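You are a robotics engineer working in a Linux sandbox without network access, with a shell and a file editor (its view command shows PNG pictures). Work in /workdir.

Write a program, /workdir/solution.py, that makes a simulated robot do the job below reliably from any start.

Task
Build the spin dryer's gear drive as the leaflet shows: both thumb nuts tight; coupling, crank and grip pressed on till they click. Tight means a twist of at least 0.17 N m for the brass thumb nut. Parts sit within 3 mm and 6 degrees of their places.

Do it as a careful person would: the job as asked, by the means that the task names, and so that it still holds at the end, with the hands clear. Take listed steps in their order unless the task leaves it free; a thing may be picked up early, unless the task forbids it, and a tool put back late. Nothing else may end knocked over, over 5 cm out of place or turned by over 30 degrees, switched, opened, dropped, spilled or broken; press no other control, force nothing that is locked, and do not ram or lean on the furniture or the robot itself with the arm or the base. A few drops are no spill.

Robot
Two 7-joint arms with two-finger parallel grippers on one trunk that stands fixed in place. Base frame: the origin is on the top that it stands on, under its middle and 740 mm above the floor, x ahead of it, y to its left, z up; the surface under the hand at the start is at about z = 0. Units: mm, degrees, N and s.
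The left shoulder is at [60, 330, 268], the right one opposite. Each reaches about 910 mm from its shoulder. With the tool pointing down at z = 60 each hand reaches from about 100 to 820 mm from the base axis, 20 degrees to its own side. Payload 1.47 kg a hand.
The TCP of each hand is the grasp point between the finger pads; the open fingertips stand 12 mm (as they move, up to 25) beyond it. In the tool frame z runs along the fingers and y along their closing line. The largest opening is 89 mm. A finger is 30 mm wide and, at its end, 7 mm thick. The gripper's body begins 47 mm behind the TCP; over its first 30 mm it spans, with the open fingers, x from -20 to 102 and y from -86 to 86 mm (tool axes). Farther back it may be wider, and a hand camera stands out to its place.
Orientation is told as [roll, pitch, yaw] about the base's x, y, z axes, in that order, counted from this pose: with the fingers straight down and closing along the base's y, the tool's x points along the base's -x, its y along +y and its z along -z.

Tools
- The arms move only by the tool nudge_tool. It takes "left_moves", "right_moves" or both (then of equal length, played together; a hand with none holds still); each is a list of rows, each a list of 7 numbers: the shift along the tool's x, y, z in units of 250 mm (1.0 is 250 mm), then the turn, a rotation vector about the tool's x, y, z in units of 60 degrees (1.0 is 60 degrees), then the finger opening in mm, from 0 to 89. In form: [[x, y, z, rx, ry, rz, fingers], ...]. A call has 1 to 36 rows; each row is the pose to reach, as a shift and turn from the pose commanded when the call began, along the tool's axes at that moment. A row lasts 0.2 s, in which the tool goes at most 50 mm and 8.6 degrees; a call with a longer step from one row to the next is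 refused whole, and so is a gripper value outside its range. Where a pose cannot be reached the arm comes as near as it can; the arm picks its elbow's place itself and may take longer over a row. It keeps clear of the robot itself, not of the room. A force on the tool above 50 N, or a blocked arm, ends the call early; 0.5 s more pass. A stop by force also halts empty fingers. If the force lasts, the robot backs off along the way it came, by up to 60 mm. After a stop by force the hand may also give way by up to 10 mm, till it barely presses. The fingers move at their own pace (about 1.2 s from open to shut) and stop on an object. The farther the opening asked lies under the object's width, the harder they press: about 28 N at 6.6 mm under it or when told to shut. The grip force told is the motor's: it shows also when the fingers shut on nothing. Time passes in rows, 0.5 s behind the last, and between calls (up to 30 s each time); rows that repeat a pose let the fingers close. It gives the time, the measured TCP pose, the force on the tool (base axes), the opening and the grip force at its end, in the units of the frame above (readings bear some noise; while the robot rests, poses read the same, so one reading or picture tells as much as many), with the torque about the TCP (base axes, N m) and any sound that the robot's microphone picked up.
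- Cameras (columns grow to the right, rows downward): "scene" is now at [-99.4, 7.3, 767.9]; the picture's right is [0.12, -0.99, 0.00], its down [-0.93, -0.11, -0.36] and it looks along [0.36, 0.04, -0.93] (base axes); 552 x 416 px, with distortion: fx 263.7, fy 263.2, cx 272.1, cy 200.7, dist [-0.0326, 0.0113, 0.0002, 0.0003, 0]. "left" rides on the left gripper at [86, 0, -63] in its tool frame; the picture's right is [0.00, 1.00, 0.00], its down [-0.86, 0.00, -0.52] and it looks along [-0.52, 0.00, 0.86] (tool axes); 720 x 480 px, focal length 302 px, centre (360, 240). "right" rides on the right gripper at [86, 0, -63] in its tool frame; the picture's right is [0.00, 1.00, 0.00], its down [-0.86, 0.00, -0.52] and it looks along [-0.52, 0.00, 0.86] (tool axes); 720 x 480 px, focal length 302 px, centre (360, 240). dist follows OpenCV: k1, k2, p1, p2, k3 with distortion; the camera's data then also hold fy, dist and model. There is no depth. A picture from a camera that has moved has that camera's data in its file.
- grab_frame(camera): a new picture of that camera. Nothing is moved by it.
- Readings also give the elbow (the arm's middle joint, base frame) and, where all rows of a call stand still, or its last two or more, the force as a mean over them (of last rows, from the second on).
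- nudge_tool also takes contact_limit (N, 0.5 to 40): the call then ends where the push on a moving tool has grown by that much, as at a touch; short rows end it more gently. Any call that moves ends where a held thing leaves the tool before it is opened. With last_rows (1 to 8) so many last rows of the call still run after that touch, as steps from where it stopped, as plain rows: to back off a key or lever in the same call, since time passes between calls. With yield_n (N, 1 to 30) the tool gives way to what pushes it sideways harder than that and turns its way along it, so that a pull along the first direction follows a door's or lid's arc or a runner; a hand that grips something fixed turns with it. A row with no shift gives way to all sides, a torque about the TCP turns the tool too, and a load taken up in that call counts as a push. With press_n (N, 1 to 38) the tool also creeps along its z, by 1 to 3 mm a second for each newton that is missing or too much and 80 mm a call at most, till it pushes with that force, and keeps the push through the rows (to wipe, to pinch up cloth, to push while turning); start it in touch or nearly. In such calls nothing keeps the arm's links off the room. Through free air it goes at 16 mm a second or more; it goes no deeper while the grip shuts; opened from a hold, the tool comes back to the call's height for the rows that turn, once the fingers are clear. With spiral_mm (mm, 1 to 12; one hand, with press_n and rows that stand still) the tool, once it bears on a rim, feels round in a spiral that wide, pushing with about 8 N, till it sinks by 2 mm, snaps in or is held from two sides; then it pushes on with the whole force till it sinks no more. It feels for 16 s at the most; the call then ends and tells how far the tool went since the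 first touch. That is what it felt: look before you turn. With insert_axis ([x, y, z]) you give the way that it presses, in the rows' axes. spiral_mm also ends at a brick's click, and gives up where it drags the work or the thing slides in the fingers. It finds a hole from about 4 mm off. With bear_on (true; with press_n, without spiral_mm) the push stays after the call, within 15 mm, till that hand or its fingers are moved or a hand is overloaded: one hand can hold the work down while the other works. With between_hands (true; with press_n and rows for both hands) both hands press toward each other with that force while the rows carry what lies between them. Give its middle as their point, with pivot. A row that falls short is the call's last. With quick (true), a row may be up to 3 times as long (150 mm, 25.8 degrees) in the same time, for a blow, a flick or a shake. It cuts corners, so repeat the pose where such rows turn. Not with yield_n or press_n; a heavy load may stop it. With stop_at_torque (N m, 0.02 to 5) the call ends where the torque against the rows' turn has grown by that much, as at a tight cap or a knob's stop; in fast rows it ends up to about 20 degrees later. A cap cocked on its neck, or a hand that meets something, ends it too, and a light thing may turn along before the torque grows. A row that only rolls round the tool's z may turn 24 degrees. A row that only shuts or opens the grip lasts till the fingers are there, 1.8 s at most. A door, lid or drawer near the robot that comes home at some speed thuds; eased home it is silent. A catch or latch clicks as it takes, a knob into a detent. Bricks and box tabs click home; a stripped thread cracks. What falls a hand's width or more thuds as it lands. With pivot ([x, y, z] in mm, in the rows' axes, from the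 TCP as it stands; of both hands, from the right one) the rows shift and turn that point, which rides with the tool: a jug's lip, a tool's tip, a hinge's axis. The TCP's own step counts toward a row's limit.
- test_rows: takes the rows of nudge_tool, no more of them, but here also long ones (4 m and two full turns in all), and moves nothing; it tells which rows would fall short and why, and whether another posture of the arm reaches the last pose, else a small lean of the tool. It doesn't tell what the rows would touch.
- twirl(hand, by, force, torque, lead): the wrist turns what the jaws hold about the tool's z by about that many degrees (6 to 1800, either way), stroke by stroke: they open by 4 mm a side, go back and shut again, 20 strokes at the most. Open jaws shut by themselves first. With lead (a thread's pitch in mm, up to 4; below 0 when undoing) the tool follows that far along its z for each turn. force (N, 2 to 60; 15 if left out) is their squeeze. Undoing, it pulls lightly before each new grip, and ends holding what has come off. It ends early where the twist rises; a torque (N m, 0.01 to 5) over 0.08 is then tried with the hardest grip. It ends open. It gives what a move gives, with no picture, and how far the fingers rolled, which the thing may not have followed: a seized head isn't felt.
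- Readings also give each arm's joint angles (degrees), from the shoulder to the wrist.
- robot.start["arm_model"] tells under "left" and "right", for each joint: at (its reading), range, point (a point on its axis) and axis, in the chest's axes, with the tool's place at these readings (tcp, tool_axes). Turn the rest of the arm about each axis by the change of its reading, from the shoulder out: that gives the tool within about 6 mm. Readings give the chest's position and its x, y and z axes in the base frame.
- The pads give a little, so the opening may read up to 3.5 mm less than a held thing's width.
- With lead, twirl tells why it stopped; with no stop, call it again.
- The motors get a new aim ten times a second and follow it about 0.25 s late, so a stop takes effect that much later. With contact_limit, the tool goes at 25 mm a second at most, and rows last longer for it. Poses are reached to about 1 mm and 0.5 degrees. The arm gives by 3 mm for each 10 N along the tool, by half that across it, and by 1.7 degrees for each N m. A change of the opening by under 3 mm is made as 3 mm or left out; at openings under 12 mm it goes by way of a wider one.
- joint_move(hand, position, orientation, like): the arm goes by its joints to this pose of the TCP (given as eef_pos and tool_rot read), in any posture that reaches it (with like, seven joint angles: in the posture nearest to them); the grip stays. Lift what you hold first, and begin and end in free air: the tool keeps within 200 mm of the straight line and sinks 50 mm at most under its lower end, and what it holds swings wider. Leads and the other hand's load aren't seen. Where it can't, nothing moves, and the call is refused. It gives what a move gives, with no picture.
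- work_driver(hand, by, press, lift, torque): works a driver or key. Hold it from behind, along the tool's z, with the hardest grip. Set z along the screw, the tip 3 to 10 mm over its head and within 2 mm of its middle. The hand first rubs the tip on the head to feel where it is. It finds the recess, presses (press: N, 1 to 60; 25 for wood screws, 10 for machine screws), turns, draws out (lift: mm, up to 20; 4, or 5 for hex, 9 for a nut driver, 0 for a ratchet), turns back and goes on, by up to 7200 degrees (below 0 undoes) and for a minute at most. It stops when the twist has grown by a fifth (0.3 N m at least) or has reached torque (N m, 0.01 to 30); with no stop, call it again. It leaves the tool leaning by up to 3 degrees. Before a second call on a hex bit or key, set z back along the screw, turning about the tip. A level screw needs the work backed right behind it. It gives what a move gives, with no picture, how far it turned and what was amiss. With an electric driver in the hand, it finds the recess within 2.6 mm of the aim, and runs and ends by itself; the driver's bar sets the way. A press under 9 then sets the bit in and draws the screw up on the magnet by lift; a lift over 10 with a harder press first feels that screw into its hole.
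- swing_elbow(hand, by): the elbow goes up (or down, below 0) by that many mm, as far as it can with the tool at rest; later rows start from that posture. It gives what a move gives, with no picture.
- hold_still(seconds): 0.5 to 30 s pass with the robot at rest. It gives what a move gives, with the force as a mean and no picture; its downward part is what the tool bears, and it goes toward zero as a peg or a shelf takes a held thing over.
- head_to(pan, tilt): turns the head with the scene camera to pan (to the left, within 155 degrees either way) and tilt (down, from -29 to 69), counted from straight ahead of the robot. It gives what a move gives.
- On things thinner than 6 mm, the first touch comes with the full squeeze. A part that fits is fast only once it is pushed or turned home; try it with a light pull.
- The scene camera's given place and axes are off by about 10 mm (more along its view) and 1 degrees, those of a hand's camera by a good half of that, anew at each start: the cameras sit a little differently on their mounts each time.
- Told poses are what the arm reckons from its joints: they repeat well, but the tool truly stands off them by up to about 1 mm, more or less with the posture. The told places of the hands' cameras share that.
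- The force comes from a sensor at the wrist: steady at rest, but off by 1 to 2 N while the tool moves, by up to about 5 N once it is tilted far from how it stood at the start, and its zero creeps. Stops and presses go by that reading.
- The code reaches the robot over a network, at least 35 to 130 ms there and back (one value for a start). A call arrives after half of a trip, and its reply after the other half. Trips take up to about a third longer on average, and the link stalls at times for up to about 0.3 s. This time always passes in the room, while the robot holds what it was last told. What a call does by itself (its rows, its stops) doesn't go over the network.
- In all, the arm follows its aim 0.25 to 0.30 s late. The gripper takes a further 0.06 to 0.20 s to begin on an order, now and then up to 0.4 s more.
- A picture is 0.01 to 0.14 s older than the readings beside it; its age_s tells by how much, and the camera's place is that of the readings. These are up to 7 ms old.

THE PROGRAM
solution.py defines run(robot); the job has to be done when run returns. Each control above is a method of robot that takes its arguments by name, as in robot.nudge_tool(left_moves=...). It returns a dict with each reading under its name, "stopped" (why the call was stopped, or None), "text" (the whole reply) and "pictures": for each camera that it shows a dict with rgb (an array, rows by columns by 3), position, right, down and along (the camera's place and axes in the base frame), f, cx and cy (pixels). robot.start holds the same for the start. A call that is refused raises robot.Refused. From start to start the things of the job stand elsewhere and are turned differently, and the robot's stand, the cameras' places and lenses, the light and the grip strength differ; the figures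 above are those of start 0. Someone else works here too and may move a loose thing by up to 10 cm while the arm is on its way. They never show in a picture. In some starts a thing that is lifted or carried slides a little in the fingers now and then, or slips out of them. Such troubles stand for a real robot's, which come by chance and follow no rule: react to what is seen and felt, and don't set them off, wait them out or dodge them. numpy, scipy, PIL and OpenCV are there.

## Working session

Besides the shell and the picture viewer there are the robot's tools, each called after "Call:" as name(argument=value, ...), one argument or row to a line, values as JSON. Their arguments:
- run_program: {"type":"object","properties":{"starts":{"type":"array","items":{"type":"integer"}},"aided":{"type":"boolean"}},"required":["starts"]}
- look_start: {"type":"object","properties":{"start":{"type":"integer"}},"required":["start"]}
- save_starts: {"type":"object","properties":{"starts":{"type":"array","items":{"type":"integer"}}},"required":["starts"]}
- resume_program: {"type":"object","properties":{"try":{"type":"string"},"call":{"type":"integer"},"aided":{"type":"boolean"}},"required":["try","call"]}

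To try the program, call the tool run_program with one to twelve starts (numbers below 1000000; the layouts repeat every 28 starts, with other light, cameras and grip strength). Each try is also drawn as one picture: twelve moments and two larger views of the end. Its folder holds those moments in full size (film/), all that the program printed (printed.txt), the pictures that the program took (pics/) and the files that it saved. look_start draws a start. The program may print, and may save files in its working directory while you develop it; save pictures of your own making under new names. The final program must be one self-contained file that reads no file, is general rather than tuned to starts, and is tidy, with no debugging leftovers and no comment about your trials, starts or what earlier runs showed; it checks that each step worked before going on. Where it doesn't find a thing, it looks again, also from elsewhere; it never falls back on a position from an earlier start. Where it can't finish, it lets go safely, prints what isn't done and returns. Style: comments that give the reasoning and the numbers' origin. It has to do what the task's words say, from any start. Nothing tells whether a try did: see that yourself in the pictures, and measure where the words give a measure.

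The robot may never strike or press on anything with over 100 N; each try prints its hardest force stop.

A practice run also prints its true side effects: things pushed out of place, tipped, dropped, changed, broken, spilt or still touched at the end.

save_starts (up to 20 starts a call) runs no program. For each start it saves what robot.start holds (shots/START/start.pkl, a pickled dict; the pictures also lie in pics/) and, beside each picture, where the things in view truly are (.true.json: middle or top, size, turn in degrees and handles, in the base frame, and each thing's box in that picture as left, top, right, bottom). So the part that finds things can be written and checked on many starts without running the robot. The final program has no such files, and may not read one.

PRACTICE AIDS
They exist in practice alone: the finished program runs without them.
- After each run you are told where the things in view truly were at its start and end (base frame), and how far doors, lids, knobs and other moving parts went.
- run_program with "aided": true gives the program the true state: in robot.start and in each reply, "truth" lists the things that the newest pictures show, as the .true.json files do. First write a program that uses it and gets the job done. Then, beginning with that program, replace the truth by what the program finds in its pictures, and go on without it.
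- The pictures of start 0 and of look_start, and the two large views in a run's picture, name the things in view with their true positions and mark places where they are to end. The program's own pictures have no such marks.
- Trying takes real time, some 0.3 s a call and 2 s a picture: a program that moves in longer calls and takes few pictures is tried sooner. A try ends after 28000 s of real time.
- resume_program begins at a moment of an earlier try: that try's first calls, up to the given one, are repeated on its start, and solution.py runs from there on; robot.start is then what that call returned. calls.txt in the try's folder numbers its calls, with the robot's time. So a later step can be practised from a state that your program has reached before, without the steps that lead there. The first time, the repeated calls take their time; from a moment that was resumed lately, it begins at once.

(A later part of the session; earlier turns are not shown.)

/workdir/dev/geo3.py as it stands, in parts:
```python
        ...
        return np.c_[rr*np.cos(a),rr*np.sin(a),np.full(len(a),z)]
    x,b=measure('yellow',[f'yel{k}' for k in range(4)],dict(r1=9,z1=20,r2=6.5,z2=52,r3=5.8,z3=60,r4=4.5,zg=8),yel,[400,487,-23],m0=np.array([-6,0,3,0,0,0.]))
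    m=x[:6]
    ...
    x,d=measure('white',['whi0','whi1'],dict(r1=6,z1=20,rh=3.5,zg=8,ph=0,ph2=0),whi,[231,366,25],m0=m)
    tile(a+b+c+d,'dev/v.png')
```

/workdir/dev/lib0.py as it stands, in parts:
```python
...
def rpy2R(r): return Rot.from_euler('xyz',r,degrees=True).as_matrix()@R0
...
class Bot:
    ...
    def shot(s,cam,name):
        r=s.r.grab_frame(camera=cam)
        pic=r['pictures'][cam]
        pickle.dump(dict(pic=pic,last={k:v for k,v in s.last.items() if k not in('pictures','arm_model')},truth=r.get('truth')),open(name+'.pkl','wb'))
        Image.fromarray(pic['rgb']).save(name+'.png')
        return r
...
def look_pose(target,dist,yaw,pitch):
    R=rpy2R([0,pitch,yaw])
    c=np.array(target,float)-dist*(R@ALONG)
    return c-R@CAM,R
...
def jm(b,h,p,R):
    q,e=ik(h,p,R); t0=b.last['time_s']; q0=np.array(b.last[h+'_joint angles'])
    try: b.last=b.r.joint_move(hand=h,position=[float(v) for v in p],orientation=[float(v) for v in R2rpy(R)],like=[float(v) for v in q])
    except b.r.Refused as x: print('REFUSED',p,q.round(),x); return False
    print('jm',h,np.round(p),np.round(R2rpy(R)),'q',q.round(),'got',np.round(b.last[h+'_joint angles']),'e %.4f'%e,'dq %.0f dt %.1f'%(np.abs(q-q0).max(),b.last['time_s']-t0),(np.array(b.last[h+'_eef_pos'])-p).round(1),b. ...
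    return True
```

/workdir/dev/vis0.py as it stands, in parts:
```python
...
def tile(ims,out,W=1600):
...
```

View /workdir/dev/v.png

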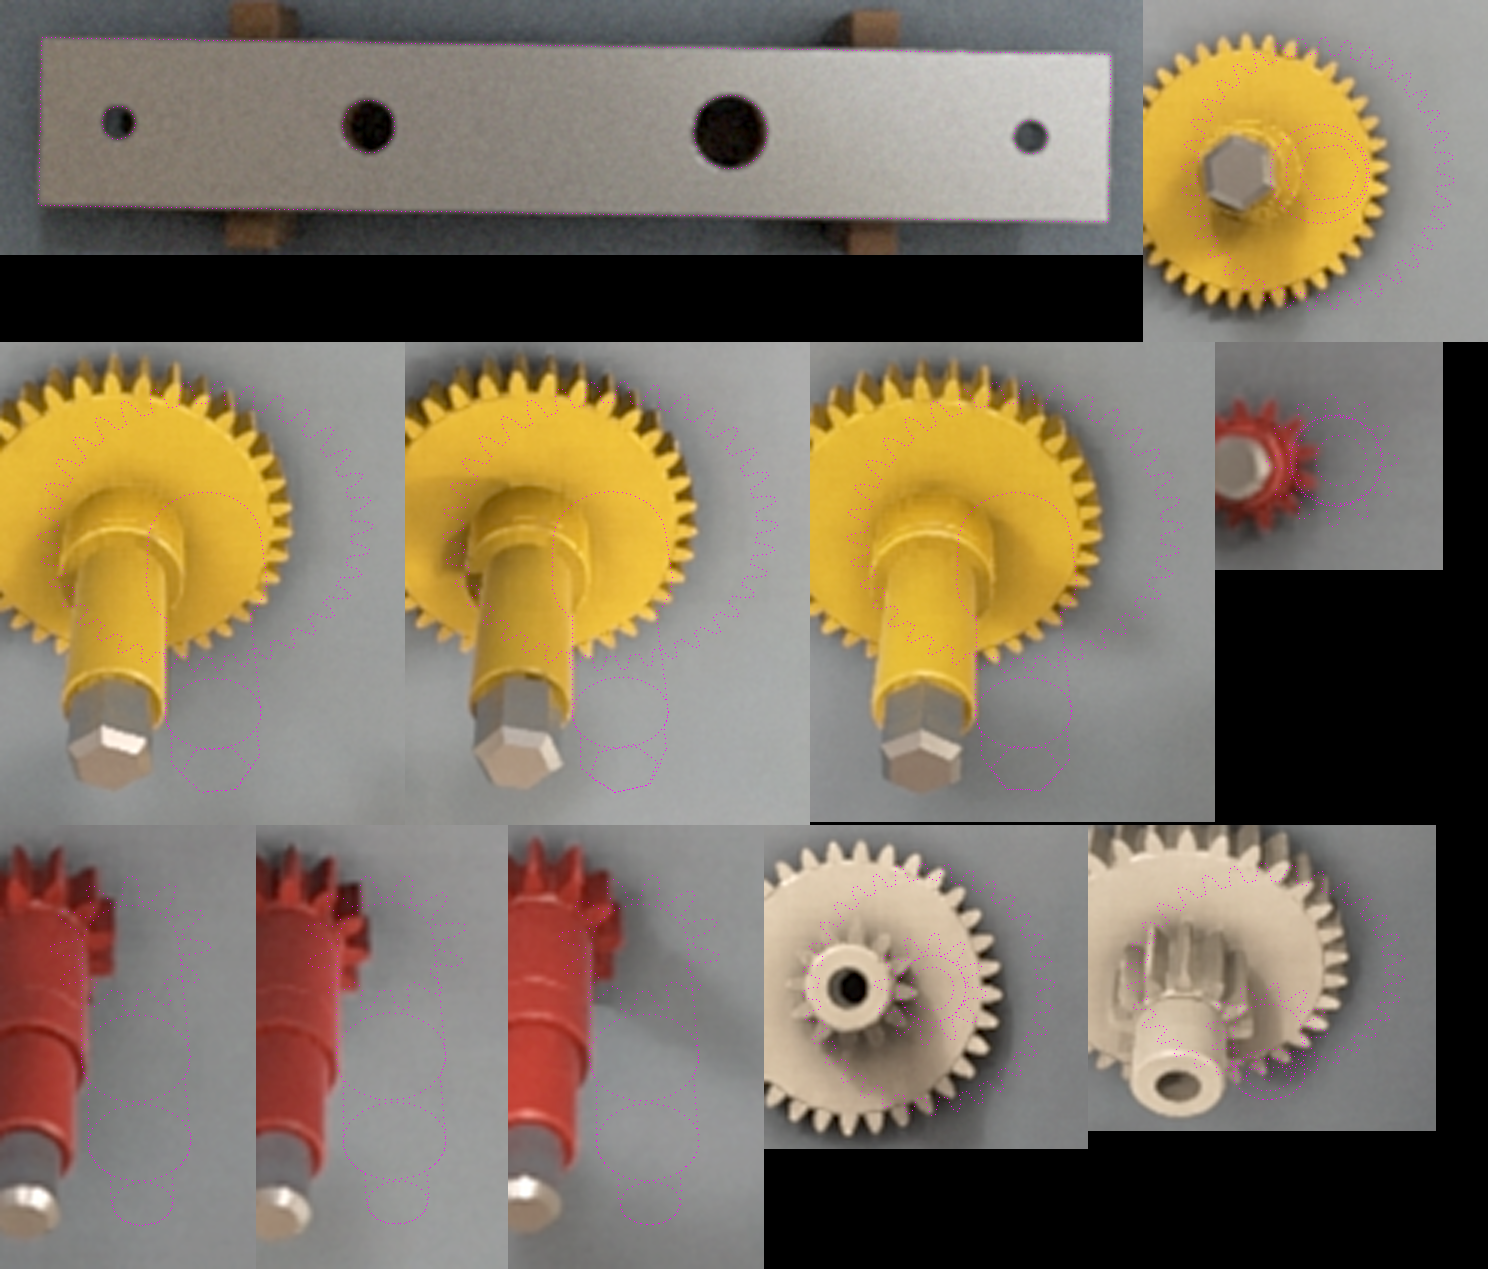

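```bash
cd /workdir && sed -i 's/m0=np.array(\[-6,0,3,0,0,0.\])/m0=np.array([5.5,1,0,0,0,0.])/; s/tile(a+b+c+d/tile(b+c+d/' dev/geo3.py && python3 dev/geo3.py
```

```text
n 511 med 0.109 inl 1.0
bridge [  4.21  -2.12  -8.8    0.04   0.04  -0.   463.03  -4.01 -60.97] {'L': 103.0, 'W': 16.16, 'x0': -87.73, 'x1': -29.97, 'x2': 39.78, 'x3': 87.92, 'r0': 3.22, 'r1': 7.08, 'r2': 5.05, 'r3': 3.18}
n 1975 med 0.295 inl 0.8
yellow [  7.28   0.99   0.43  -0.03   0.26   0.06 399.45 486.54 -27.87] {'r1': 9.98, 'z1': 20.49, 'r2': 6.9, 'z2': 51.78, 'r3': 5.58, 'z3': 59.74, 'r4': 4.29, 'zg': 8.03}
n 1079 med 0.381 inl 0.64
pinion [  7.56  -0.02  -1.93  -0.49   0.33   0.04 446.15 369.24  42.61] {'r1': 6.33, 'z1': 32.25, 'r2': 4.75, 'z2': 47.01, 'r3': 3.47, 'z3': 55.08, 'r4': 2.47, 'zg': 8.24}
n 1067 med 0.271 inl 0.83
white [  7.05   1.36   1.08  -0.18   0.52   0.02 230.99 365.48  21.61] {'r1': 6.26, 'z1': 20.54, 'rh': 3.01, 'zg': 8.19, 'ph': -2.03, 'ph2': 2.11}
```

View /workdir/dev/v.png

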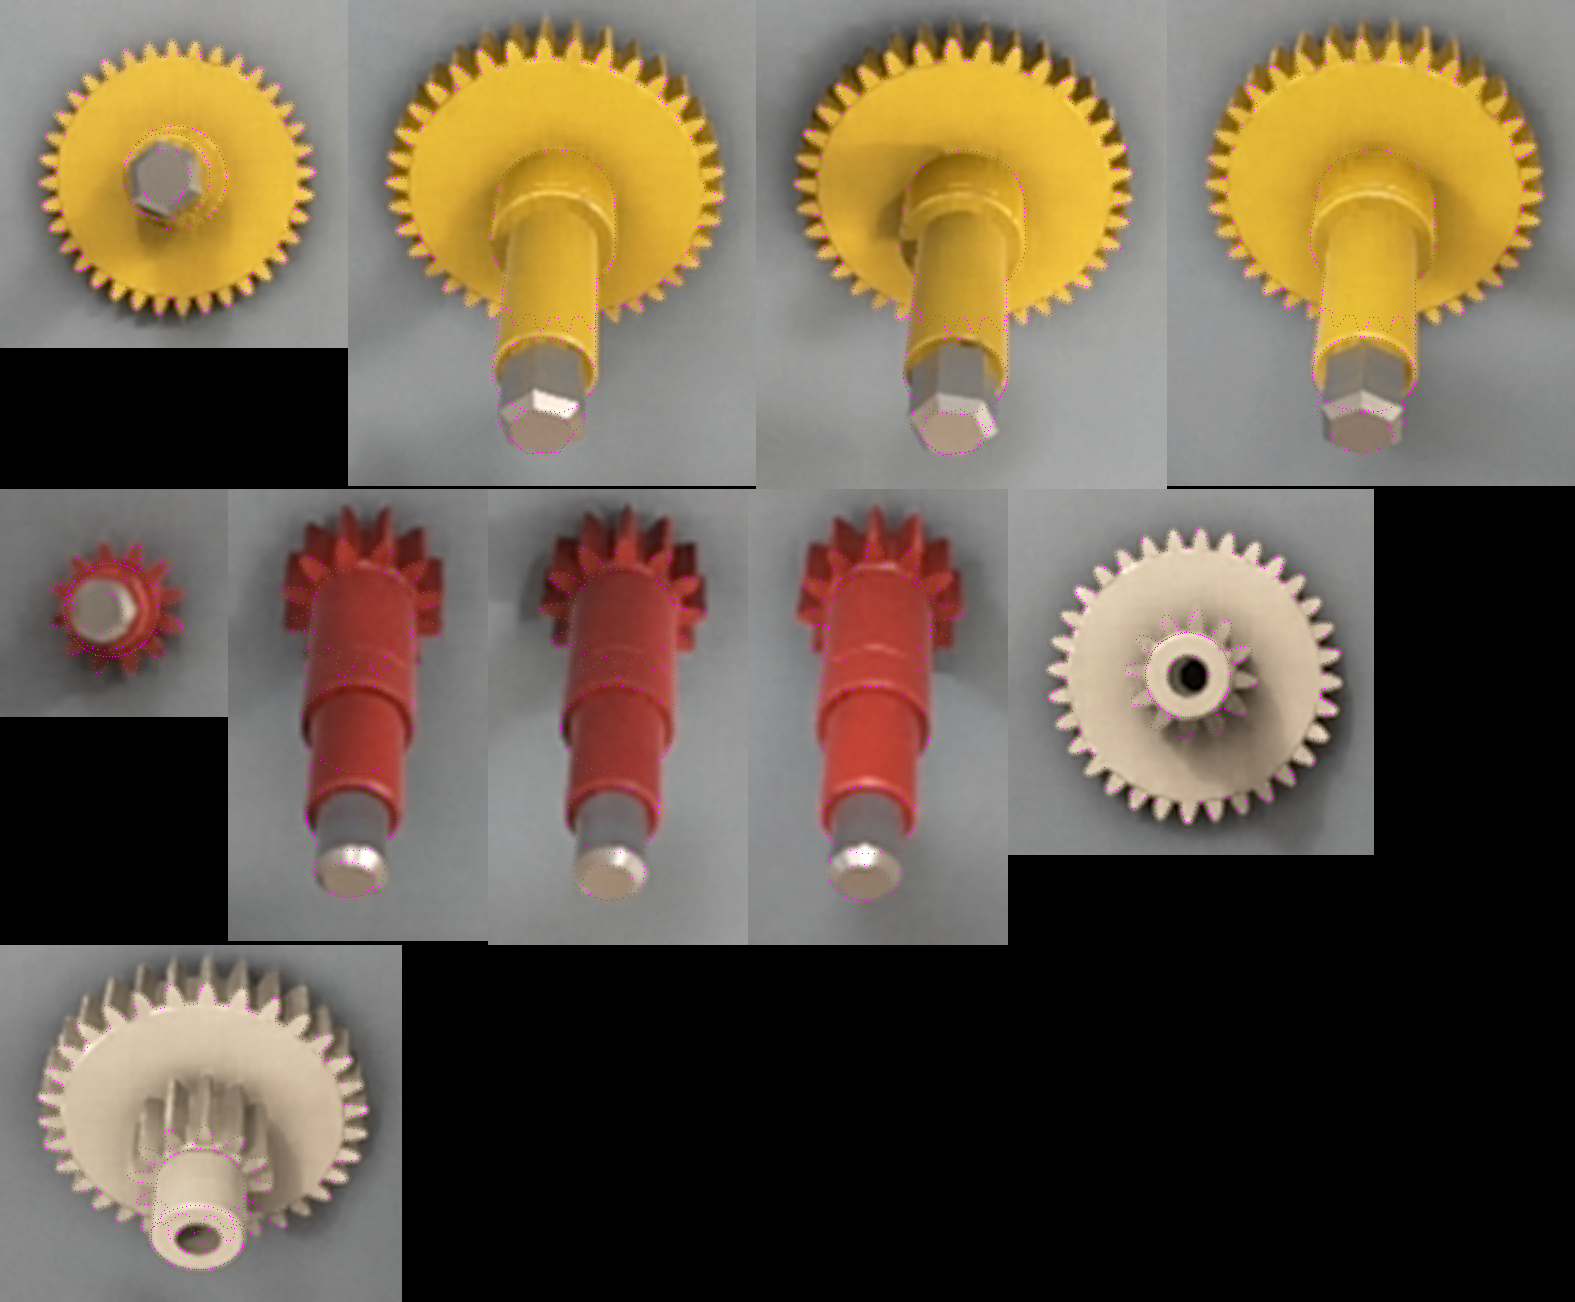

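```bash
cd /workdir && python3 -c "
import sys; sys.path.insert(0,'dev')
from vis0 import *
def z(f,x0,x1,y0,y1,s=4):
    im=np.array(Image.open(f).convert('RGB'))[y0:y1,x0:x1]
    im=cv2.resize((255*(im/255.)**0.55).astype('uint8'),None,fx=s,fy=s,interpolation=cv2.INTER_CUBIC)
    for x in range((x0//20+1)*20,x1,20): cv2.putText(im,str(x),((x-x0)*s,12),0,.4,(255,0,0)); im[14:22,(x-x0)*s+s//2]=(255,0,0)
    for y in range((y0//20+1)*20,y1,20): cv2.putText(im,str(y),(10,(y-y0)*s+4),0,.4,(255,0,0)); im[(y-y0)*s+s//2,:8]=(255,0,0)
    return im
tile([z('runs/007_start3/base0.png',30,260,290,480),z('runs/007_start3/base0.png',470,690,290,480),z('runs/006_start0/w0.png',260,460,280,480),z('runs/006_start0/w30.png',220,480,280,480)],'dev/v.png',1900)
"
```

```text
(no output)
```

View /workdir/dev/v.png

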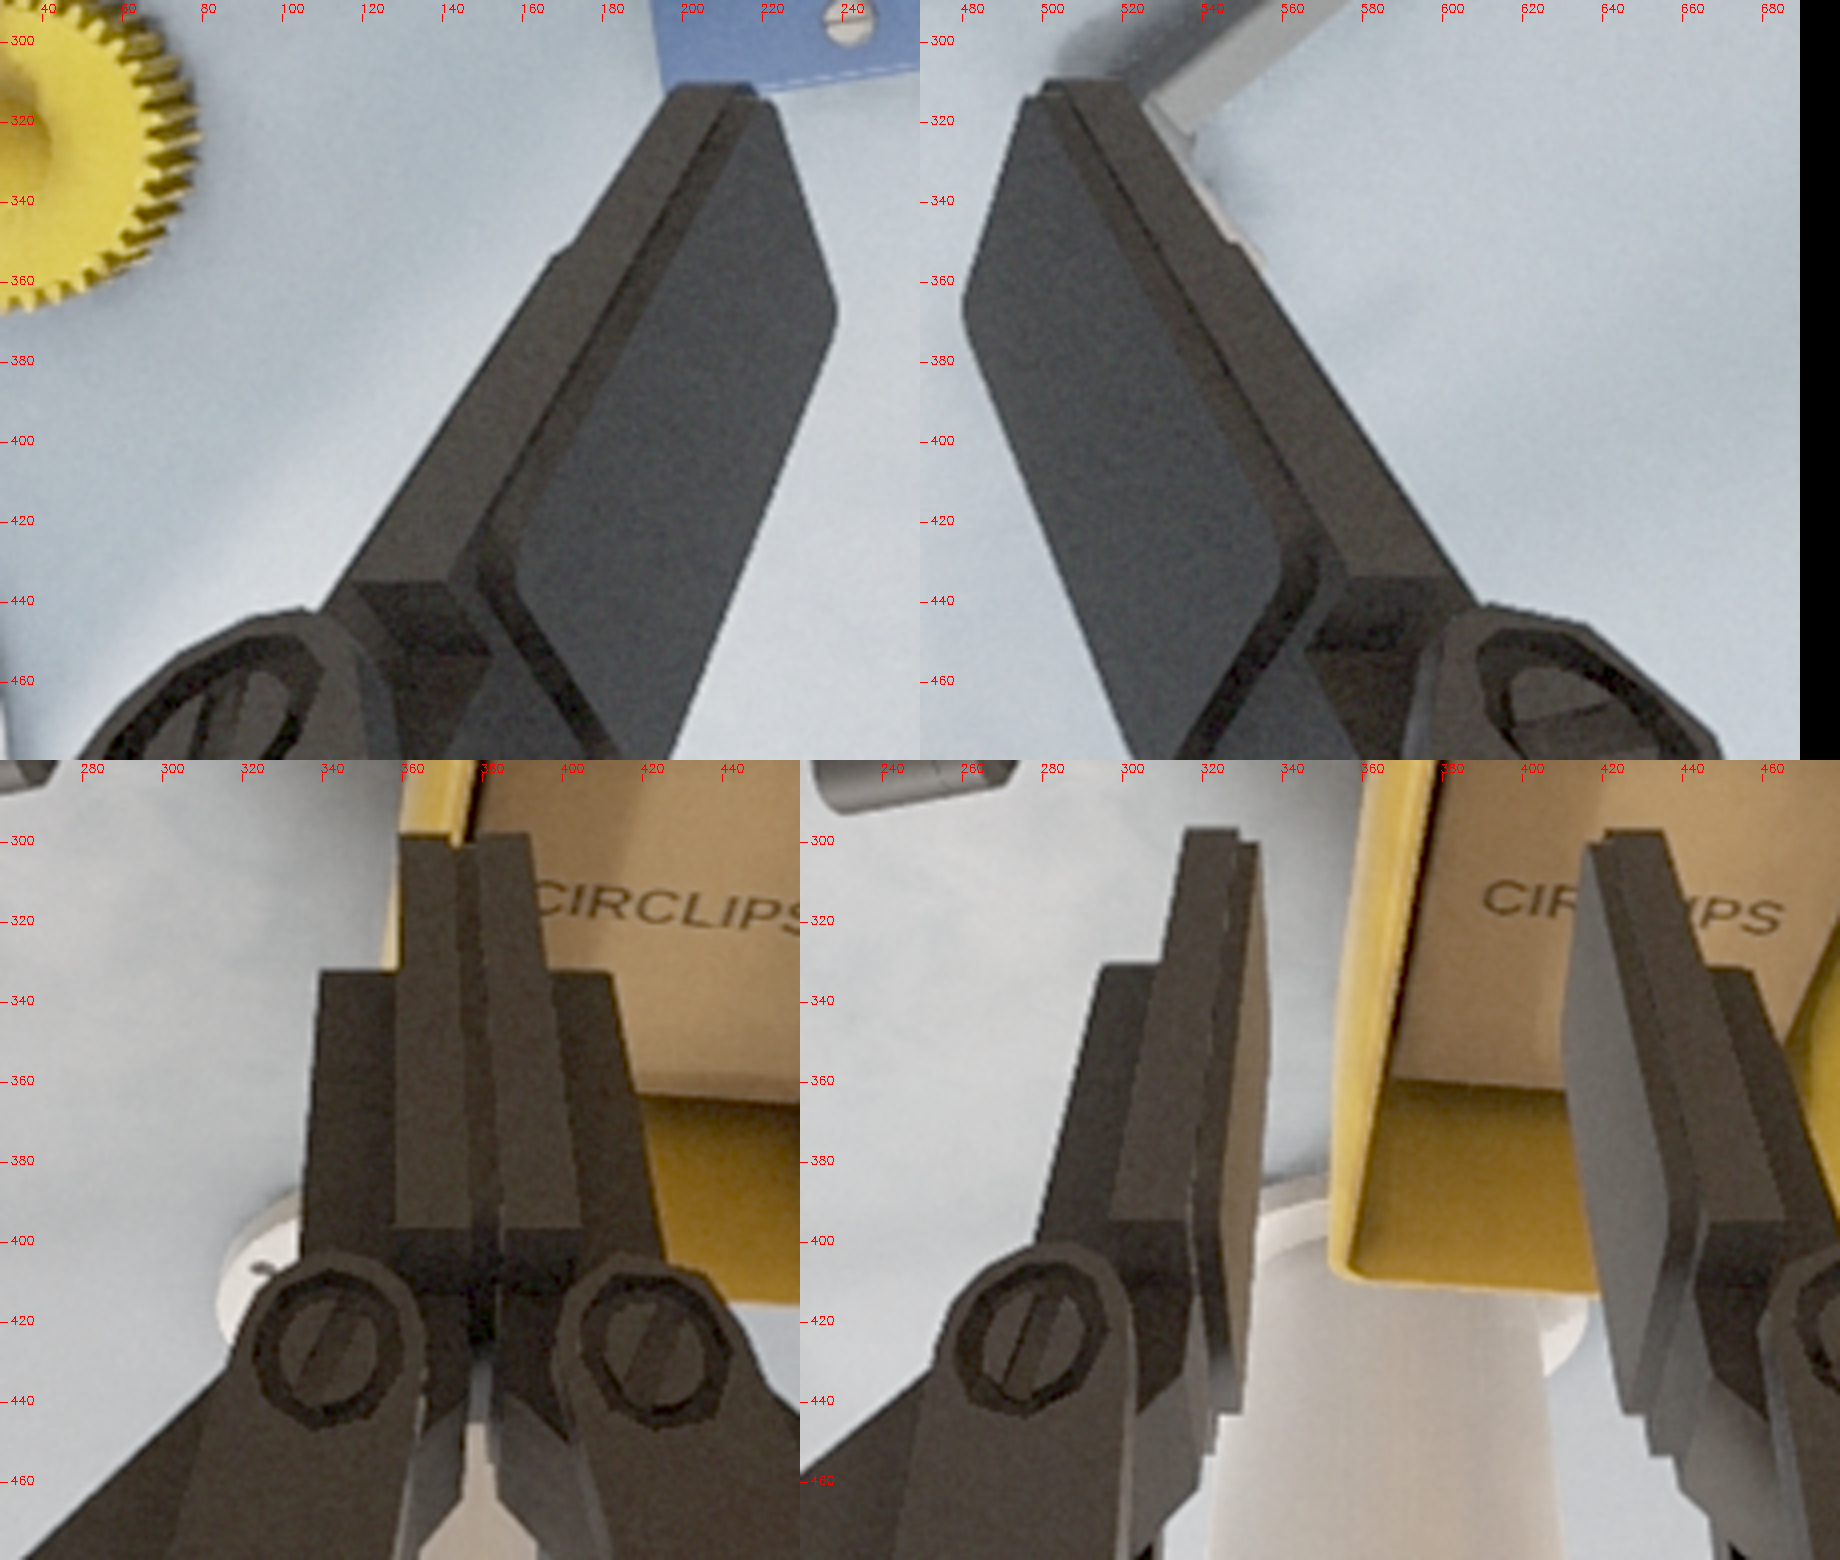

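```bash
cd /workdir && cat > dev/ex5.py <<'E'
def run(robot):
    b=Bot(robot)
    y=robot.start['left_eef_pos'][1]
    c={-27:(232,40),144:(236,-5),10:(300,-50),-39:(250,-10)}[round(y)]
    park={'left':([330,430,300],180),'right':([330,-400,300],180)}
    for h in('left','right'): jm(b,h,park[h][0],rpy2R([0,0,180]))
    for h,sg in(('right',1),('left',-1)):
        az=np.degrees(np.arctan2(c[1]+330*sg,c[0]-60))
        jm(b,h,[c[0],c[1],260],rpy2R([0,0,az+180]))
        k=0
        def snap(w):
            nonlocal k
            b.last=robot.nudge_tool(**{h+'_moves':[[0,0,0,0,0,0,w]]}); b.shot(h,f'{h}{k}');k+=1
        for z,ws in((170,(89,50,0,89)),(100,(70,89,30,15))):
            jm(b,h,[c[0],c[1],z],rpy2R([0,0,az+180-135]))
            for i,w in enumerate(ws):
                if i: b.last=robot.nudge_tool(**{h+'_moves':[[0,0,0,0,0,-22.5*n/60,b.last[h+'_grip_width']] for n in (1,2,3,4)]})
                snap(w)
        for dy,pitch in((180,31),(180,-30),(90,31),(270,31)):
            p,R=look_pose([c[0],c[1],20],200,az+dy,pitch)
            if jm(b,h,p,R): snap(89)
        jm(b,h,[c[0],c[1],260],rpy2R([0,0,az+180]))
        jm(b,h,park[h][0],rpy2R([0,0,180]))
E
cat dev/lib0.py dev/ex5.py > solution.py
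```

```text
(no output)
```

Call:
run_program(
  starts=[3,10,6,22],
  aided=true,
)

```text
start 3: the program ran to its end; ended at 126 s after 78 calls; force stops 0; side effects: none; picture: runs/008_start3/film.png
truly, at the start (base frame, mm): red pinion middle [104.0, -87.0, 28.0], turned -59.0 degrees; white double gear middle [179.0, 375.0, 16.0], turned -85.0 degrees; black spacer middle [170.0, 32.0, 7.0], turned 162.0 degrees; yellow crank gear middle [173.0, 263.0, 31.0], turned 106.0 degrees; silver bridge plate middle [310.0, -170.0, 18.0], turned -73.0 degrees; brass thumb nut middle [347.0, 98.0, 7.0], turned 168.0 degrees; brass thumb nut middle [245.0, -263.0, 7.0], turned 166.0 degrees; green coupling middle [116.0, 6.0, 8.0], turned 25.0 degrees; grey crank middle [187.0, -111.0, 11.0], turned -50.0 degrees; black crank grip middle [314.0, -323.0, 11.0], turned -93.0 degrees; yellow spares bin middle [377.0, -507.0, 35.0], turned -87.0 degrees; yellow spares bin middle [592.0, -455.0, 35.0], turned -81.0 degrees; gear drive leaflet middle [550.0, 77.0, 133.0], turned -76.0 degrees; bridge rest middle [311.0, -173.0, 7.0], turned -73.0 degrees
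truly, at the end (base frame, mm): red pinion middle [104.0, -87.0, 28.0], turned -59.0 degrees; black spacer middle [170.0, 32.0, 7.0], turned 162.0 degrees; yellow crank gear middle [173.0, 263.0, 31.0], turned 106.0 degrees; silver bridge plate middle [310.0, -170.0, 18.0], turned -73.0 degrees; brass thumb nut middle [347.0, 98.0, 7.0], turned 168.0 degrees; brass thumb nut middle [245.0, -263.0, 7.0], turned 166.0 degrees; green coupling middle [116.0, 6.0, 8.0], turned 25.0 degrees; grey crank middle [187.0, -111.0, 11.0], turned -50.0 degrees; black crank grip middle [314.0, -323.0, 11.0], turned -93.0 degrees; yellow spares bin middle [377.0, -507.0, 35.0], turned -87.0 degrees; yellow spares bin middle [203.0, 610.0, 35.0], turned -79.0 degrees; yellow spares bin middle [422.0, 632.0, 35.0], turned -84.0 degrees; bridge rest middle [311.0, -173.0, 7.0], turned -73.0 degrees; yellow spares bin middle [592.0, -455.0, 35.0], turned -81.0 degrees
0.3] None
jm right [215.   3. 122.] [   0.   31. -115.] q [ 65. -21.  -0. 173.  -0.  -3.   0.] got [ 65. -20.   2. 173.   5.  -3.  -3.] e 0.0000 dq 135 dt 3.8 [-0.  -0.  -0.1] None
jm right [261. 103. 105.] [   0.  -30. -115.] q [65. 34. -0. 90.  0. 86.  0.] got [64. 34.  2. 90. -1. 86.  1.] e 0.0000 dq 89 dt 3.0 [-0.4  0.2 -0.4] None
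jm right [195.  57. 122.] [  0.  31. 155.] q [ 78.   6.  -0. 129. -36.  59. 126.] got [ 84.   6.   1. 131. -34.  60. 132.] e 0.0000 dq 126 dt 3.8 [-0.  -0.7 -0. ] None
jm right [269.  23. 122.] [  0.  31. -25.] q [  52.    6.    0.  129.   36.   59. -126.] got [  46.    5.   -0.  131.   34.   60. -132.] e 0.0000 dq 258 dt 6.3 [ 0.3 -0.5 -0. ] None
jm right [232  40 260] [   0.    0. -115.] q [ 65. -13.   0. 125.   0.  68.   0.] got [ 61. -13.   3. 125.   1.  68.  -1.] e 0.0000 dq 132 dt 3.7 [-0.2 -0.3  0.4] None
jm right [ 330 -400  300] [  0.   0. 180.] q [-15. -40.   0. 139.   0.  81. -15.] got [-15. -40.   0. 139.   0.  81. -15.] e 0.0000 dq 76 dt 2.5 [-0.2 -0.6  0.4] None
jm left [232  40 260] [  0.   0. 121.] q [ 59. -27.  -0. 137.   0.  70.  -0.] got [ 58. -27.   2. 137.   1.  70.  -0.] e 0.0000 dq 79 dt 2.4 [-0.9 -0.7 -0.1] None
jm left [232  40 170] [  0.   0. -14.] q [  59.  -22.    0.  148.   -0.   53. -135.] got [  59.  -22.    0.  148.    0.   53. -135.] e 0.0000 dq 135 dt 3.4 [0.3 0.  0.1] None
jm left [232  40 100] [  0.   0. -14.] q [  59.  -13.   -0.  154.    0.   39. -135.] got [  59.  -13.    1.  154.    0.   38. -135.] e 0.0000 dq 249 dt 6.0 [ 0.2 -0.1  0. ] None
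REFUSED [211.08423033  75.26496049 121.71047508] [ 59. -52.   0. 178.  -0.  13.   0.] it found no way there; nothing moved
jm left [267. -19. 105.] [  0. -30. 121.] q [ 59.  21.  -0. 110.   0.  79.   0.] got [ 60.  21.  -1. 110.   0.  79.  -0.] e 0.0000 dq 123 dt 3.7 [0.4 0.1 0. ] None
jm left [267.  61. 122.] [-0. 31. 31.] q [  43.   -6.   -0.  143.   36.   58. -129.] got [  37.   -6.   -1.  144.   33.   60. -135.] e 0.0000 dq 129 dt 3.8 [ 0.1  0.2 -0. ] None
jm left [197.  19. 122.] [   0.   31. -149.] q [ 75.  -6.   0. 143. -36.  58. 129.] got [ 77.  -6.   6. 144. -33.  60. 134.] e 0.0000 dq 264 dt 6.4 [-0.2  0.1 -0.4] None
jm left [232  40 260] [  0.   0. 121.] q [ 59. -27.  -0. 137.   0.  70.  -0.] got [ 58. -27.   1. 137.   1.  70.  -1.] e 0.0000 dq 134 dt 3.8 [-0.1  0.   0.1] None
jm left [330 430 300] [  0.   0. 180.] q [-20. -38.   0. 138.   0.  80. -20.] got [-19. -38.  -1. 138.  -0.  80. -20.] e 0.0000 dq 78 dt 2.3 [-0.6  0.1  0.1] None

start 10: the program ran to its end; ended at 129 s after 80 calls; force stops 0; side effects: none; picture: runs/008_start10/film.png
truly, at the start (base frame, mm): red pinion middle [210.0, 269.0, 28.0], turned -87.0 degrees; white double gear middle [345.0, 128.0, 16.0], turned -82.0 degrees; black spacer middle [218.0, -164.0, 7.0], turned -145.0 degrees; yellow crank gear middle [202.0, 201.0, 31.0], turned 18.0 degrees; silver bridge plate middle [252.0, -290.0, 18.0], turned -96.0 degrees; brass thumb nut middle [391.0, -108.0, 7.0], turned 70.0 degrees; brass thumb nut middle [138.0, 116.0, 7.0], turned 87.0 degrees; green coupling middle [164.0, -370.0, 8.0], turned 168.0 degrees; grey crank middle [59.0, -114.0, 11.0], turned -26.0 degrees; black crank grip middle [152.0, 60.0, 11.0], turned -115.0 degrees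; gear drive leaflet middle [545.0, -105.0, 133.0], turned -104.0 degrees; bridge rest middle [252.0, -292.0, 7.0], turned -96.0 degrees
truly, at the end (base frame, mm): red pinion middle [210.0, 269.0, 28.0], turned -87.0 degrees; white double gear middle [345.0, 128.0, 16.0], turned -82.0 degrees; black spacer middle [218.0, -164.0, 7.0], turned -145.0 degrees; yellow crank gear middle [202.0, 201.0, 31.0], turned 18.0 degrees; silver bridge plate middle [252.0, -290.0, 18.0], turned -96.0 degrees; brass thumb nut middle [391.0, -108.0, 7.0], turned 70.0 degrees; brass thumb nut middle [138.0, 116.0, 7.0], turned 87.0 degrees; green coupling middle [164.0, -370.0, 8.0], turned 168.0 degrees; grey crank middle [59.0, -114.0, 11.0], turned -26.0 degrees; black crank grip middle [152.0, 60.0, 11.0], turned -115.0 degrees; yellow spares bin middle [357.0, 535.0, 35.0], turned -95.0 degrees; bridge rest middle [252.0, -292.0, 7.0], turned -96.0 degrees; yellow spares bin middle [431.0, -597.0, 35.0], turned -97.0 degrees; yellow spares bin middle [210.0, -586.0, 35.0], turned -103.0 degrees; yellow spares bin middle [573.0, 494.0, 35.0], turned -100.0 degrees; gear drive leaflet middle [545.0, -105.0, 133.0], turned -104.0 degrees
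1. -118.] q [ 62. -32.  -0. 178.  -0.   1.   0.] got [ 61. -32.   4. 180.  10.   1.  -6.] e 0.0556 dq 133 dt 3.7 [-0.1 -0.2 -0.3] None
jm right [269.  56. 105.] [   0.  -30. -118.] q [ 62.  27.   0. 101.   0.  82.   0.] got [ 62.  27.  -1. 101.   0.  82.   0.] e 0.0000 dq 81 dt 2.7 [ 0.5  0.1 -1.1] None
jm right [200.  15. 122.] [  0.  31. 152.] q [ 76.  -1.   0. 137. -36.  58. 128.] got [ 82.  -0.   2. 138. -34.  60. 133.] e 0.0000 dq 128 dt 3.8 [-0.4  0.1 -0.3] None
jm right [272. -25. 122.] [ -0.  31. -28.] q [  47.   -1.   -0.  137.   36.   58. -128.] got [  57.   -0.  -17.  138.   34.   60. -133.] e 0.0000 dq 261 dt 6.3 [-0.1 -0.5  0.2] None
jm right [236  -5 260] [   0.    0. -118.] q [ 62. -20.  -0. 132.  -0.  68.   0.] got [ 59. -20.   3. 132.   1.  68.  -1.] e 0.0000 dq 133 dt 3.7 [-0.2  0.2  0.4] None
jm right [ 330 -400  300] [  0.   0. 180.] q [-15. -40.   0. 139.   0.  81. -15.] got [-14. -40.  -0. 139.   0.  80. -14.] e 0.0000 dq 73 dt 2.3 [ 0.  -0.4  0.2] None
jm left [236  -5 260] [  0.   0. 118.] q [ 62. -19.  -0. 131.   0.  68.  -0.] got [ 60. -19.   2. 130.   0.  68.  -0.] e 0.0000 dq 80 dt 2.3 [-0.1 -0.5  0.1] None
jm left [236  -5 170] [  0.   0. -17.] q [  62.  -13.   -0.  141.    0.   52. -135.] got [  63.  -13.   -1.  141.   -0.   52. -135.] e 0.0000 dq 135 dt 3.5 [ 0.   0.2 -0.6] None
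jm left [236  -5 100] [  0.   0. -17.] q [  62.   -5.    0.  146.    0.   39. -135.] got [  58.   -5.    4.  146.    1.   39. -136.] e 0.0000 dq 261 dt 6.2 [0.  0.5 0.1] None
jm left [217.  31. 122.] [  0.  31. 118.] q [ 62. -29.  -0. 178.   0.  -1.  -0.] got [ 62. -29.   0. 178.  -1.  -1.   1.] e 0.0092 dq 132 dt 3.8 [-0.1  0.5  0.3] None
jm left [268. -66. 105.] [  0. -30. 118.] q [62. 28. -0. 99. -0. 83. -0.] got [62. 28.  1. 99. -0. 83.  0.] e 0.0000 dq 84 dt 2.8 [-0.6 -0.2  0.4] None
jm left [272.  14. 122.] [-0. 31. 28.] q [  48.    1.   -0.  135.   36.   58. -128.] got [  40.    1.    1.  136.   34.   59. -133.] e 0.0000 dq 128 dt 3.7 [ 0.1 -0.2  0.3] None
jm left [200. -24. 122.] [   0.   31. -152.] q [ 77.   1.   0. 135. -36.  58. 128.] got [ 61.   1.  22. 137. -34.  59. 133.] e 0.0000 dq 260 dt 6.3 [ 0.4  0.3 -0.3] None
jm left [236  -5 260] [  0.   0. 118.] q [ 62. -19.  -0. 131.   0.  68.  -0.] got [ 60. -19.   2. 131.   0.  68.  -0.] e 0.0000 dq 133 dt 3.9 [ 0.  -0.1 -0.2] None
jm left [330 430 300] [  0.   0. 180.] q [-20. -38.   0. 138.   0.  80. -20.] got [-19. -38.  -1. 138.  -0.  80. -20.] e 0.0000 dq 81 dt 2.3 [-0.7  0.   0.4] None

start 6: the program ran to its end; ended at 132 s after 80 calls; force stops 0; side effects: none; picture: runs/008_start6/film.png
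truly, at the start (base frame, mm): red pinion middle [395.0, -112.0, 28.0], turned 104.0 degrees; white double gear middle [28.0, -88.0, 16.0], turned 80.0 degrees; black spacer middle [77.0, 112.0, 7.0], turned 45.0 degrees; yellow crank gear middle [274.0, 232.0, 31.0], turned 157.0 degrees; silver bridge plate middle [352.0, -272.0, 18.0], turned -98.0 degrees; brass thumb nut middle [236.0, -315.0, 7.0], turned 0.0 degrees; brass thumb nut middle [489.0, -273.0, 7.0], turned 137.0 degrees; green coupling middle [206.0, -76.0, 8.0], turned -167.0 degrees; grey crank middle [386.0, -3.0, 11.0], turned -166.0 degrees; black crank grip middle [142.0, -230.0, 11.0], turned -10.0 degrees; gear drive leaflet middle [561.0, 28.0, 133.0], turned -71.0 degrees; bridge rest middle [352.0, -274.0, 7.0], turned -98.0 degrees; yellow spares bin middle [483.0, -601.0, 35.0], turned -82.0 degrees; yellow spares bin middle [692.0, -530.0, 35.0], turned -76.0 degrees
truly, at the end (base frame, mm): red pinion middle [395.0, -112.0, 28.0], turned 104.0 degrees; white double gear middle [28.0, -88.0, 16.0], turned 80.0 degrees; black spacer middle [77.0, 112.0, 7.0], turned 45.0 degrees; yellow crank gear middle [274.0, 232.0, 31.0], turned 157.0 degrees; silver bridge plate middle [352.0, -272.0, 18.0], turned -98.0 degrees; brass thumb nut middle [236.0, -315.0, 7.0], turned 0.0 degrees; brass thumb nut middle [489.0, -273.0, 7.0], turned 137.0 degrees; green coupling middle [206.0, -76.0, 8.0], turned -167.0 degrees; grey crank middle [386.0, -3.0, 11.0], turned -166.0 degrees; black crank grip middle [142.0, -230.0, 11.0], turned -10.0 degrees; yellow spares bin middle [210.0, 496.0, 35.0], turned -74.0 degrees; yellow spares bin middle [426.0, 537.0, 35.0], turned -79.0 degrees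; bridge rest middle [352.0, -274.0, 7.0], turned -98.0 degrees; yellow spares bin middle [483.0, -601.0, 35.0], turned -82.0 degrees
  31. -131.] q [ 49. -32.  -0. 178.  -0.   1.   0.] got [ 49. -32.   0. 180.  -0.   1.   1.] e 0.0602 dq 133 dt 3.9 [ 0.1  0.1 -0.4] None
jm right [345.   2. 105.] [   0.  -30. -131.] q [ 49.  27.   0. 101.   0.  82.   0.] got [ 49.  26.   1. 102.  -0.  82.   0.] e 0.0000 dq 81 dt 2.8 [0.  0.3 0.1] None
jm right [269. -23. 122.] [  0.  31. 139.] q [ 64.  -1.   0. 137. -36.  58. 128.] got [ 66.  -1.   5. 138. -34.  59. 134.] e 0.0000 dq 128 dt 3.8 [0.1 0.1 0.2] None
jm right [331. -77. 122.] [  0.  31. -41.] q [  35.   -1.   -0.  137.   36.   58. -128.] got [  42.   -1.  -14.  138.   34.   59. -134.] e 0.0000 dq 262 dt 6.6 [ 0.1 -0.2 -0.3] None
jm right [300 -50 260] [   0.    0. -131.] q [ 49. -21.  -0. 132.   0.  68.   0.] got [ 47. -21.   2. 132.   1.  68.  -1.] e 0.0000 dq 133 dt 3.8 [-0.1 -0.4 -0.1] None
jm right [ 330 -400  300] [  0.   0. 180.] q [-15. -40.   0. 139.   0.  81. -15.] got [-14. -40.   0. 139.  -0.  81. -14.] e 0.0000 dq 61 dt 2.2 [-0.6 -0.2 -0.2] None
jm left [300 -50 260] [  0.   0. 122.] q [ 58.  -5.   0. 117.  -0.  68.  -0.] got [ 54.  -5.   4. 117.   0.  68.  -0.] e 0.0000 dq 77 dt 2.5 [-0.1 -0.6 -0.2] None
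jm left [300 -50 170] [  0.   0. -13.] q [  58.    0.   -0.  127.    0.   53. -135.] got [  54.    0.    4.  127.   -0.   53. -135.] e 0.0000 dq 135 dt 3.5 [-0.1  0.  -0.5] None
jm left [300 -50 100] [  0.   0. -13.] q [  58.    7.    0.  131.   -0.   41. -135.] got [  54.    7.    4.  131.   -1.   42. -134.] e 0.0000 dq 270 dt 6.5 [-0.2 -0.4 -0.6] None
jm left [278. -15. 122.] [  0.  31. 122.] q [ 58. -11.  -0. 165.   0.  -4.  -0.] got [ 60. -12.  -4. 165.  -7.  -4.   5.] e 0.0000 dq 133 dt 3.8 [0.5 0.1 0.8] None
jm left [ 337. -108.  105.] [  0. -30. 122.] q [58. 43.  0. 75.  0. 92. -0.] got [57. 43.  0. 75.  0. 92.  0.] e 0.0000 dq 96 dt 3.2 [ 0.3 -0.1 -0.2] None
jm left [335. -28. 122.] [ 0. 31. 32.] q [  45.   12.    0.  121.   36.   60. -124.] got [  38.   12.    2.  123.   34.   60. -129.] e 0.0000 dq 124 dt 3.8 [ 0.2 -0.3  0.2] None
jm left [265. -72. 122.] [   0.   31. -148.] q [ 70.  12.  -0. 121. -36.  60. 124.] got [ 74.  12.   2. 123. -35.  61. 130.] e 0.0000 dq 253 dt 6.2 [-0.1 -0.1 -0.3] None
jm left [300 -50 260] [  0.   0. 122.] q [ 58.  -5.   0. 117.  -0.  68.  -0.] got [ 58.  -5.  -1. 117.  -0.  68.   0.] e 0.0000 dq 129 dt 3.7 [-0.4  0.   0.1] None
jm left [330 430 300] [  0.   0. 180.] q [-20. -38.   0. 138.   0.  80. -20.] got [-19. -38.  -1. 138.  -0.  80. -20.] e 0.0000 dq 79 dt 2.5 [-0.2  0.2 -0.2] None

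start 22: the program ran to its end; ended at 134 s after 80 calls; force stops 0; side effects: none; picture: runs/008_start22/film.png
truly, at the start (base frame, mm): red pinion middle [111.0, -60.0, 28.0], turned 79.0 degrees; white double gear middle [-44.0, 177.0, 16.0], turned -83.0 degrees; black spacer middle [264.0, -152.0, 7.0], turned -60.0 degrees; yellow crank gear middle [124.0, 128.0, 31.0], turned 33.0 degrees; silver bridge plate middle [394.0, -169.0, 18.0], turned -76.0 degrees; brass thumb nut middle [297.0, 98.0, 7.0], turned -108.0 degrees; brass thumb nut middle [321.0, -360.0, 7.0], turned 63.0 degrees; green coupling middle [227.0, -229.0, 8.0], turned -9.0 degrees; grey crank middle [178.0, -164.0, 11.0], turned 7.0 degrees; black crank grip middle [350.0, -1.0, 11.0], turned -121.0 degrees; gear drive leaflet middle [544.0, 90.0, 133.0], turned -38.0 degrees; yellow spares bin middle [642.0, -421.0, 35.0], turned -56.0 degrees; bridge rest middle [395.0, -171.0, 7.0], turned -76.0 degrees; yellow spares bin middle [800.0, -267.0, 35.0], turned -50.0 degrees
truly, at the end (base frame, mm): red pinion middle [111.0, -60.0, 28.0], turned 79.0 degrees; white double gear middle [-44.0, 177.0, 16.0], turned -83.0 degrees; black spacer middle [264.0, -152.0, 7.0], turned -60.0 degrees; yellow crank gear middle [124.0, 128.0, 31.0], turned 33.0 degrees; silver bridge plate middle [394.0, -169.0, 18.0], turned -76.0 degrees; brass thumb nut middle [297.0, 98.0, 7.0], turned -108.0 degrees; brass thumb nut middle [321.0, -360.0, 7.0], turned 63.0 degrees; green coupling middle [227.0, -229.0, 8.0], turned -9.0 degrees; grey crank middle [178.0, -164.0, 11.0], turned 7.0 degrees; black crank grip middle [350.0, -1.0, 11.0], turned -121.0 degrees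; bridge rest middle [395.0, -171.0, 7.0], turned -76.0 degrees; yellow spares bin middle [103.0, 583.0, 35.0], turned -53.0 degrees; yellow spares bin middle [642.0, -421.0, 35.0], turned -56.0 degrees
-121.] q [ 59. -31.  -0. 178.   0.   0.  -0.] got [ 60. -31.   3. 180.   9.   0.  -6.] e 0.0415 dq 134 dt 3.9 [-0.1 -0.6 -0.3] None
jm right [285.  49. 105.] [   0.  -30. -121.] q [ 59.  27.  -0. 101.  -0.  82.   0.] got [ 58.  27.   1. 101.  -1.  82.   0.] e 0.0000 dq 82 dt 2.9 [-0.1  0.   0.1] None
jm right [215.  11. 122.] [  0.  31. 149.] q [ 74.  -0.   0. 136. -36.  58. 128.] got [ 78.  -0.   2. 138. -34.  59. 133.] e 0.0000 dq 127 dt 3.8 [-0.3  0.1 -0.3] None
jm right [285. -31. 122.] [  0.  31. -31.] q [  45.   -0.   -0.  136.   36.   58. -128.] got [  53.   -0.  -15.  138.   34.   59. -133.] e 0.0000 dq 261 dt 6.4 [-0.4 -0.1 -0.5] None
jm right [250 -10 260] [   0.    0. -121.] q [ 59. -20.  -0. 132.   0.  68.   0.] got [ 57. -20.   2. 132.   1.  68.  -1.] e 0.0000 dq 133 dt 3.9 [-0.2 -0.3  0.2] None
jm right [ 330 -400  300] [  0.   0. 180.] q [-15. -40.   0. 139.   0.  81. -15.] got [-15. -40.   0. 139.   0.  81. -15.] e 0.0000 dq 71 dt 2.4 [-0.4 -0.7  0. ] None
jm left [250 -10 260] [  0.   0. 119.] q [ 61. -17.  -0. 129.  -0.  68.   0.] got [ 59. -16.   2. 129.   0.  68.  -0.] e 0.0000 dq 80 dt 2.6 [-0.4 -0.4 -0.6] None
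jm left [250 -10 170] [  0.   0. -16.] q [  61.  -11.    0.  139.   -0.   52. -135.] got [  64.  -11.   -4.  139.   -1.   52. -134.] e 0.0000 dq 135 dt 3.5 [ 0.1 -0.1 -0.4] None
jm left [250 -10 100] [  0.   0. -16.] q [  61.   -3.    0.  144.    0.   39. -135.] got [  51.   -3.   10.  144.    1.   39. -136.] e 0.0000 dq 265 dt 6.4 [-0.2  0.2 -0.5] None
jm left [230.  26. 122.] [  0.  31. 119.] q [ 61. -26.  -0. 176.  -0.  -2.   0.] got [ 61. -26.  -2. 176.  -5.  -1.   4.] e 0.0000 dq 133 dt 3.8 [ 0.1 -0.1  0.3] None
jm left [284. -70. 105.] [  0. -30. 119.] q [61. 30. -0. 96.  0. 84. -0.] got [59. 30.  2. 95. -1. 84.  1.] e 0.0000 dq 86 dt 3.0 [ 0.  -0.2 -0.7] None
jm left [286.  10. 122.] [ 0. 31. 29.] q [  47.    3.   -0.  133.   36.   58. -127.] got [  40.    2.    1.  135.   34.   59. -132.] e 0.0000 dq 128 dt 3.8 [ 0.3  0.5 -0.4] None
jm left [214. -30. 122.] [   0.   31. -151.] q [ 75.   3.   0. 133. -36.  58. 127.] got [ 65.   3.  17. 134. -35.  60. 133.] e 0.0000 dq 260 dt 6.4 [-0.2  0.2 -0.1] None
jm left [250 -10 260] [  0.   0. 119.] q [ 61. -17.  -0. 129.  -0.  68.   0.] got [ 61. -16.  -0. 128.  -0.  68.   0.] e 0.0000 dq 133 dt 3.9 [ 0.  -0.1  0.2] None
jm left [330 430 300] [  0.   0. 180.] q [-20. -38.   0. 138.   0.  80. -20.] got [-19. -38.  -1. 138.  -0.  80. -20.] e 0.0000 dq 82 dt 2.5 [-0.1  0.2  0. ] None
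```

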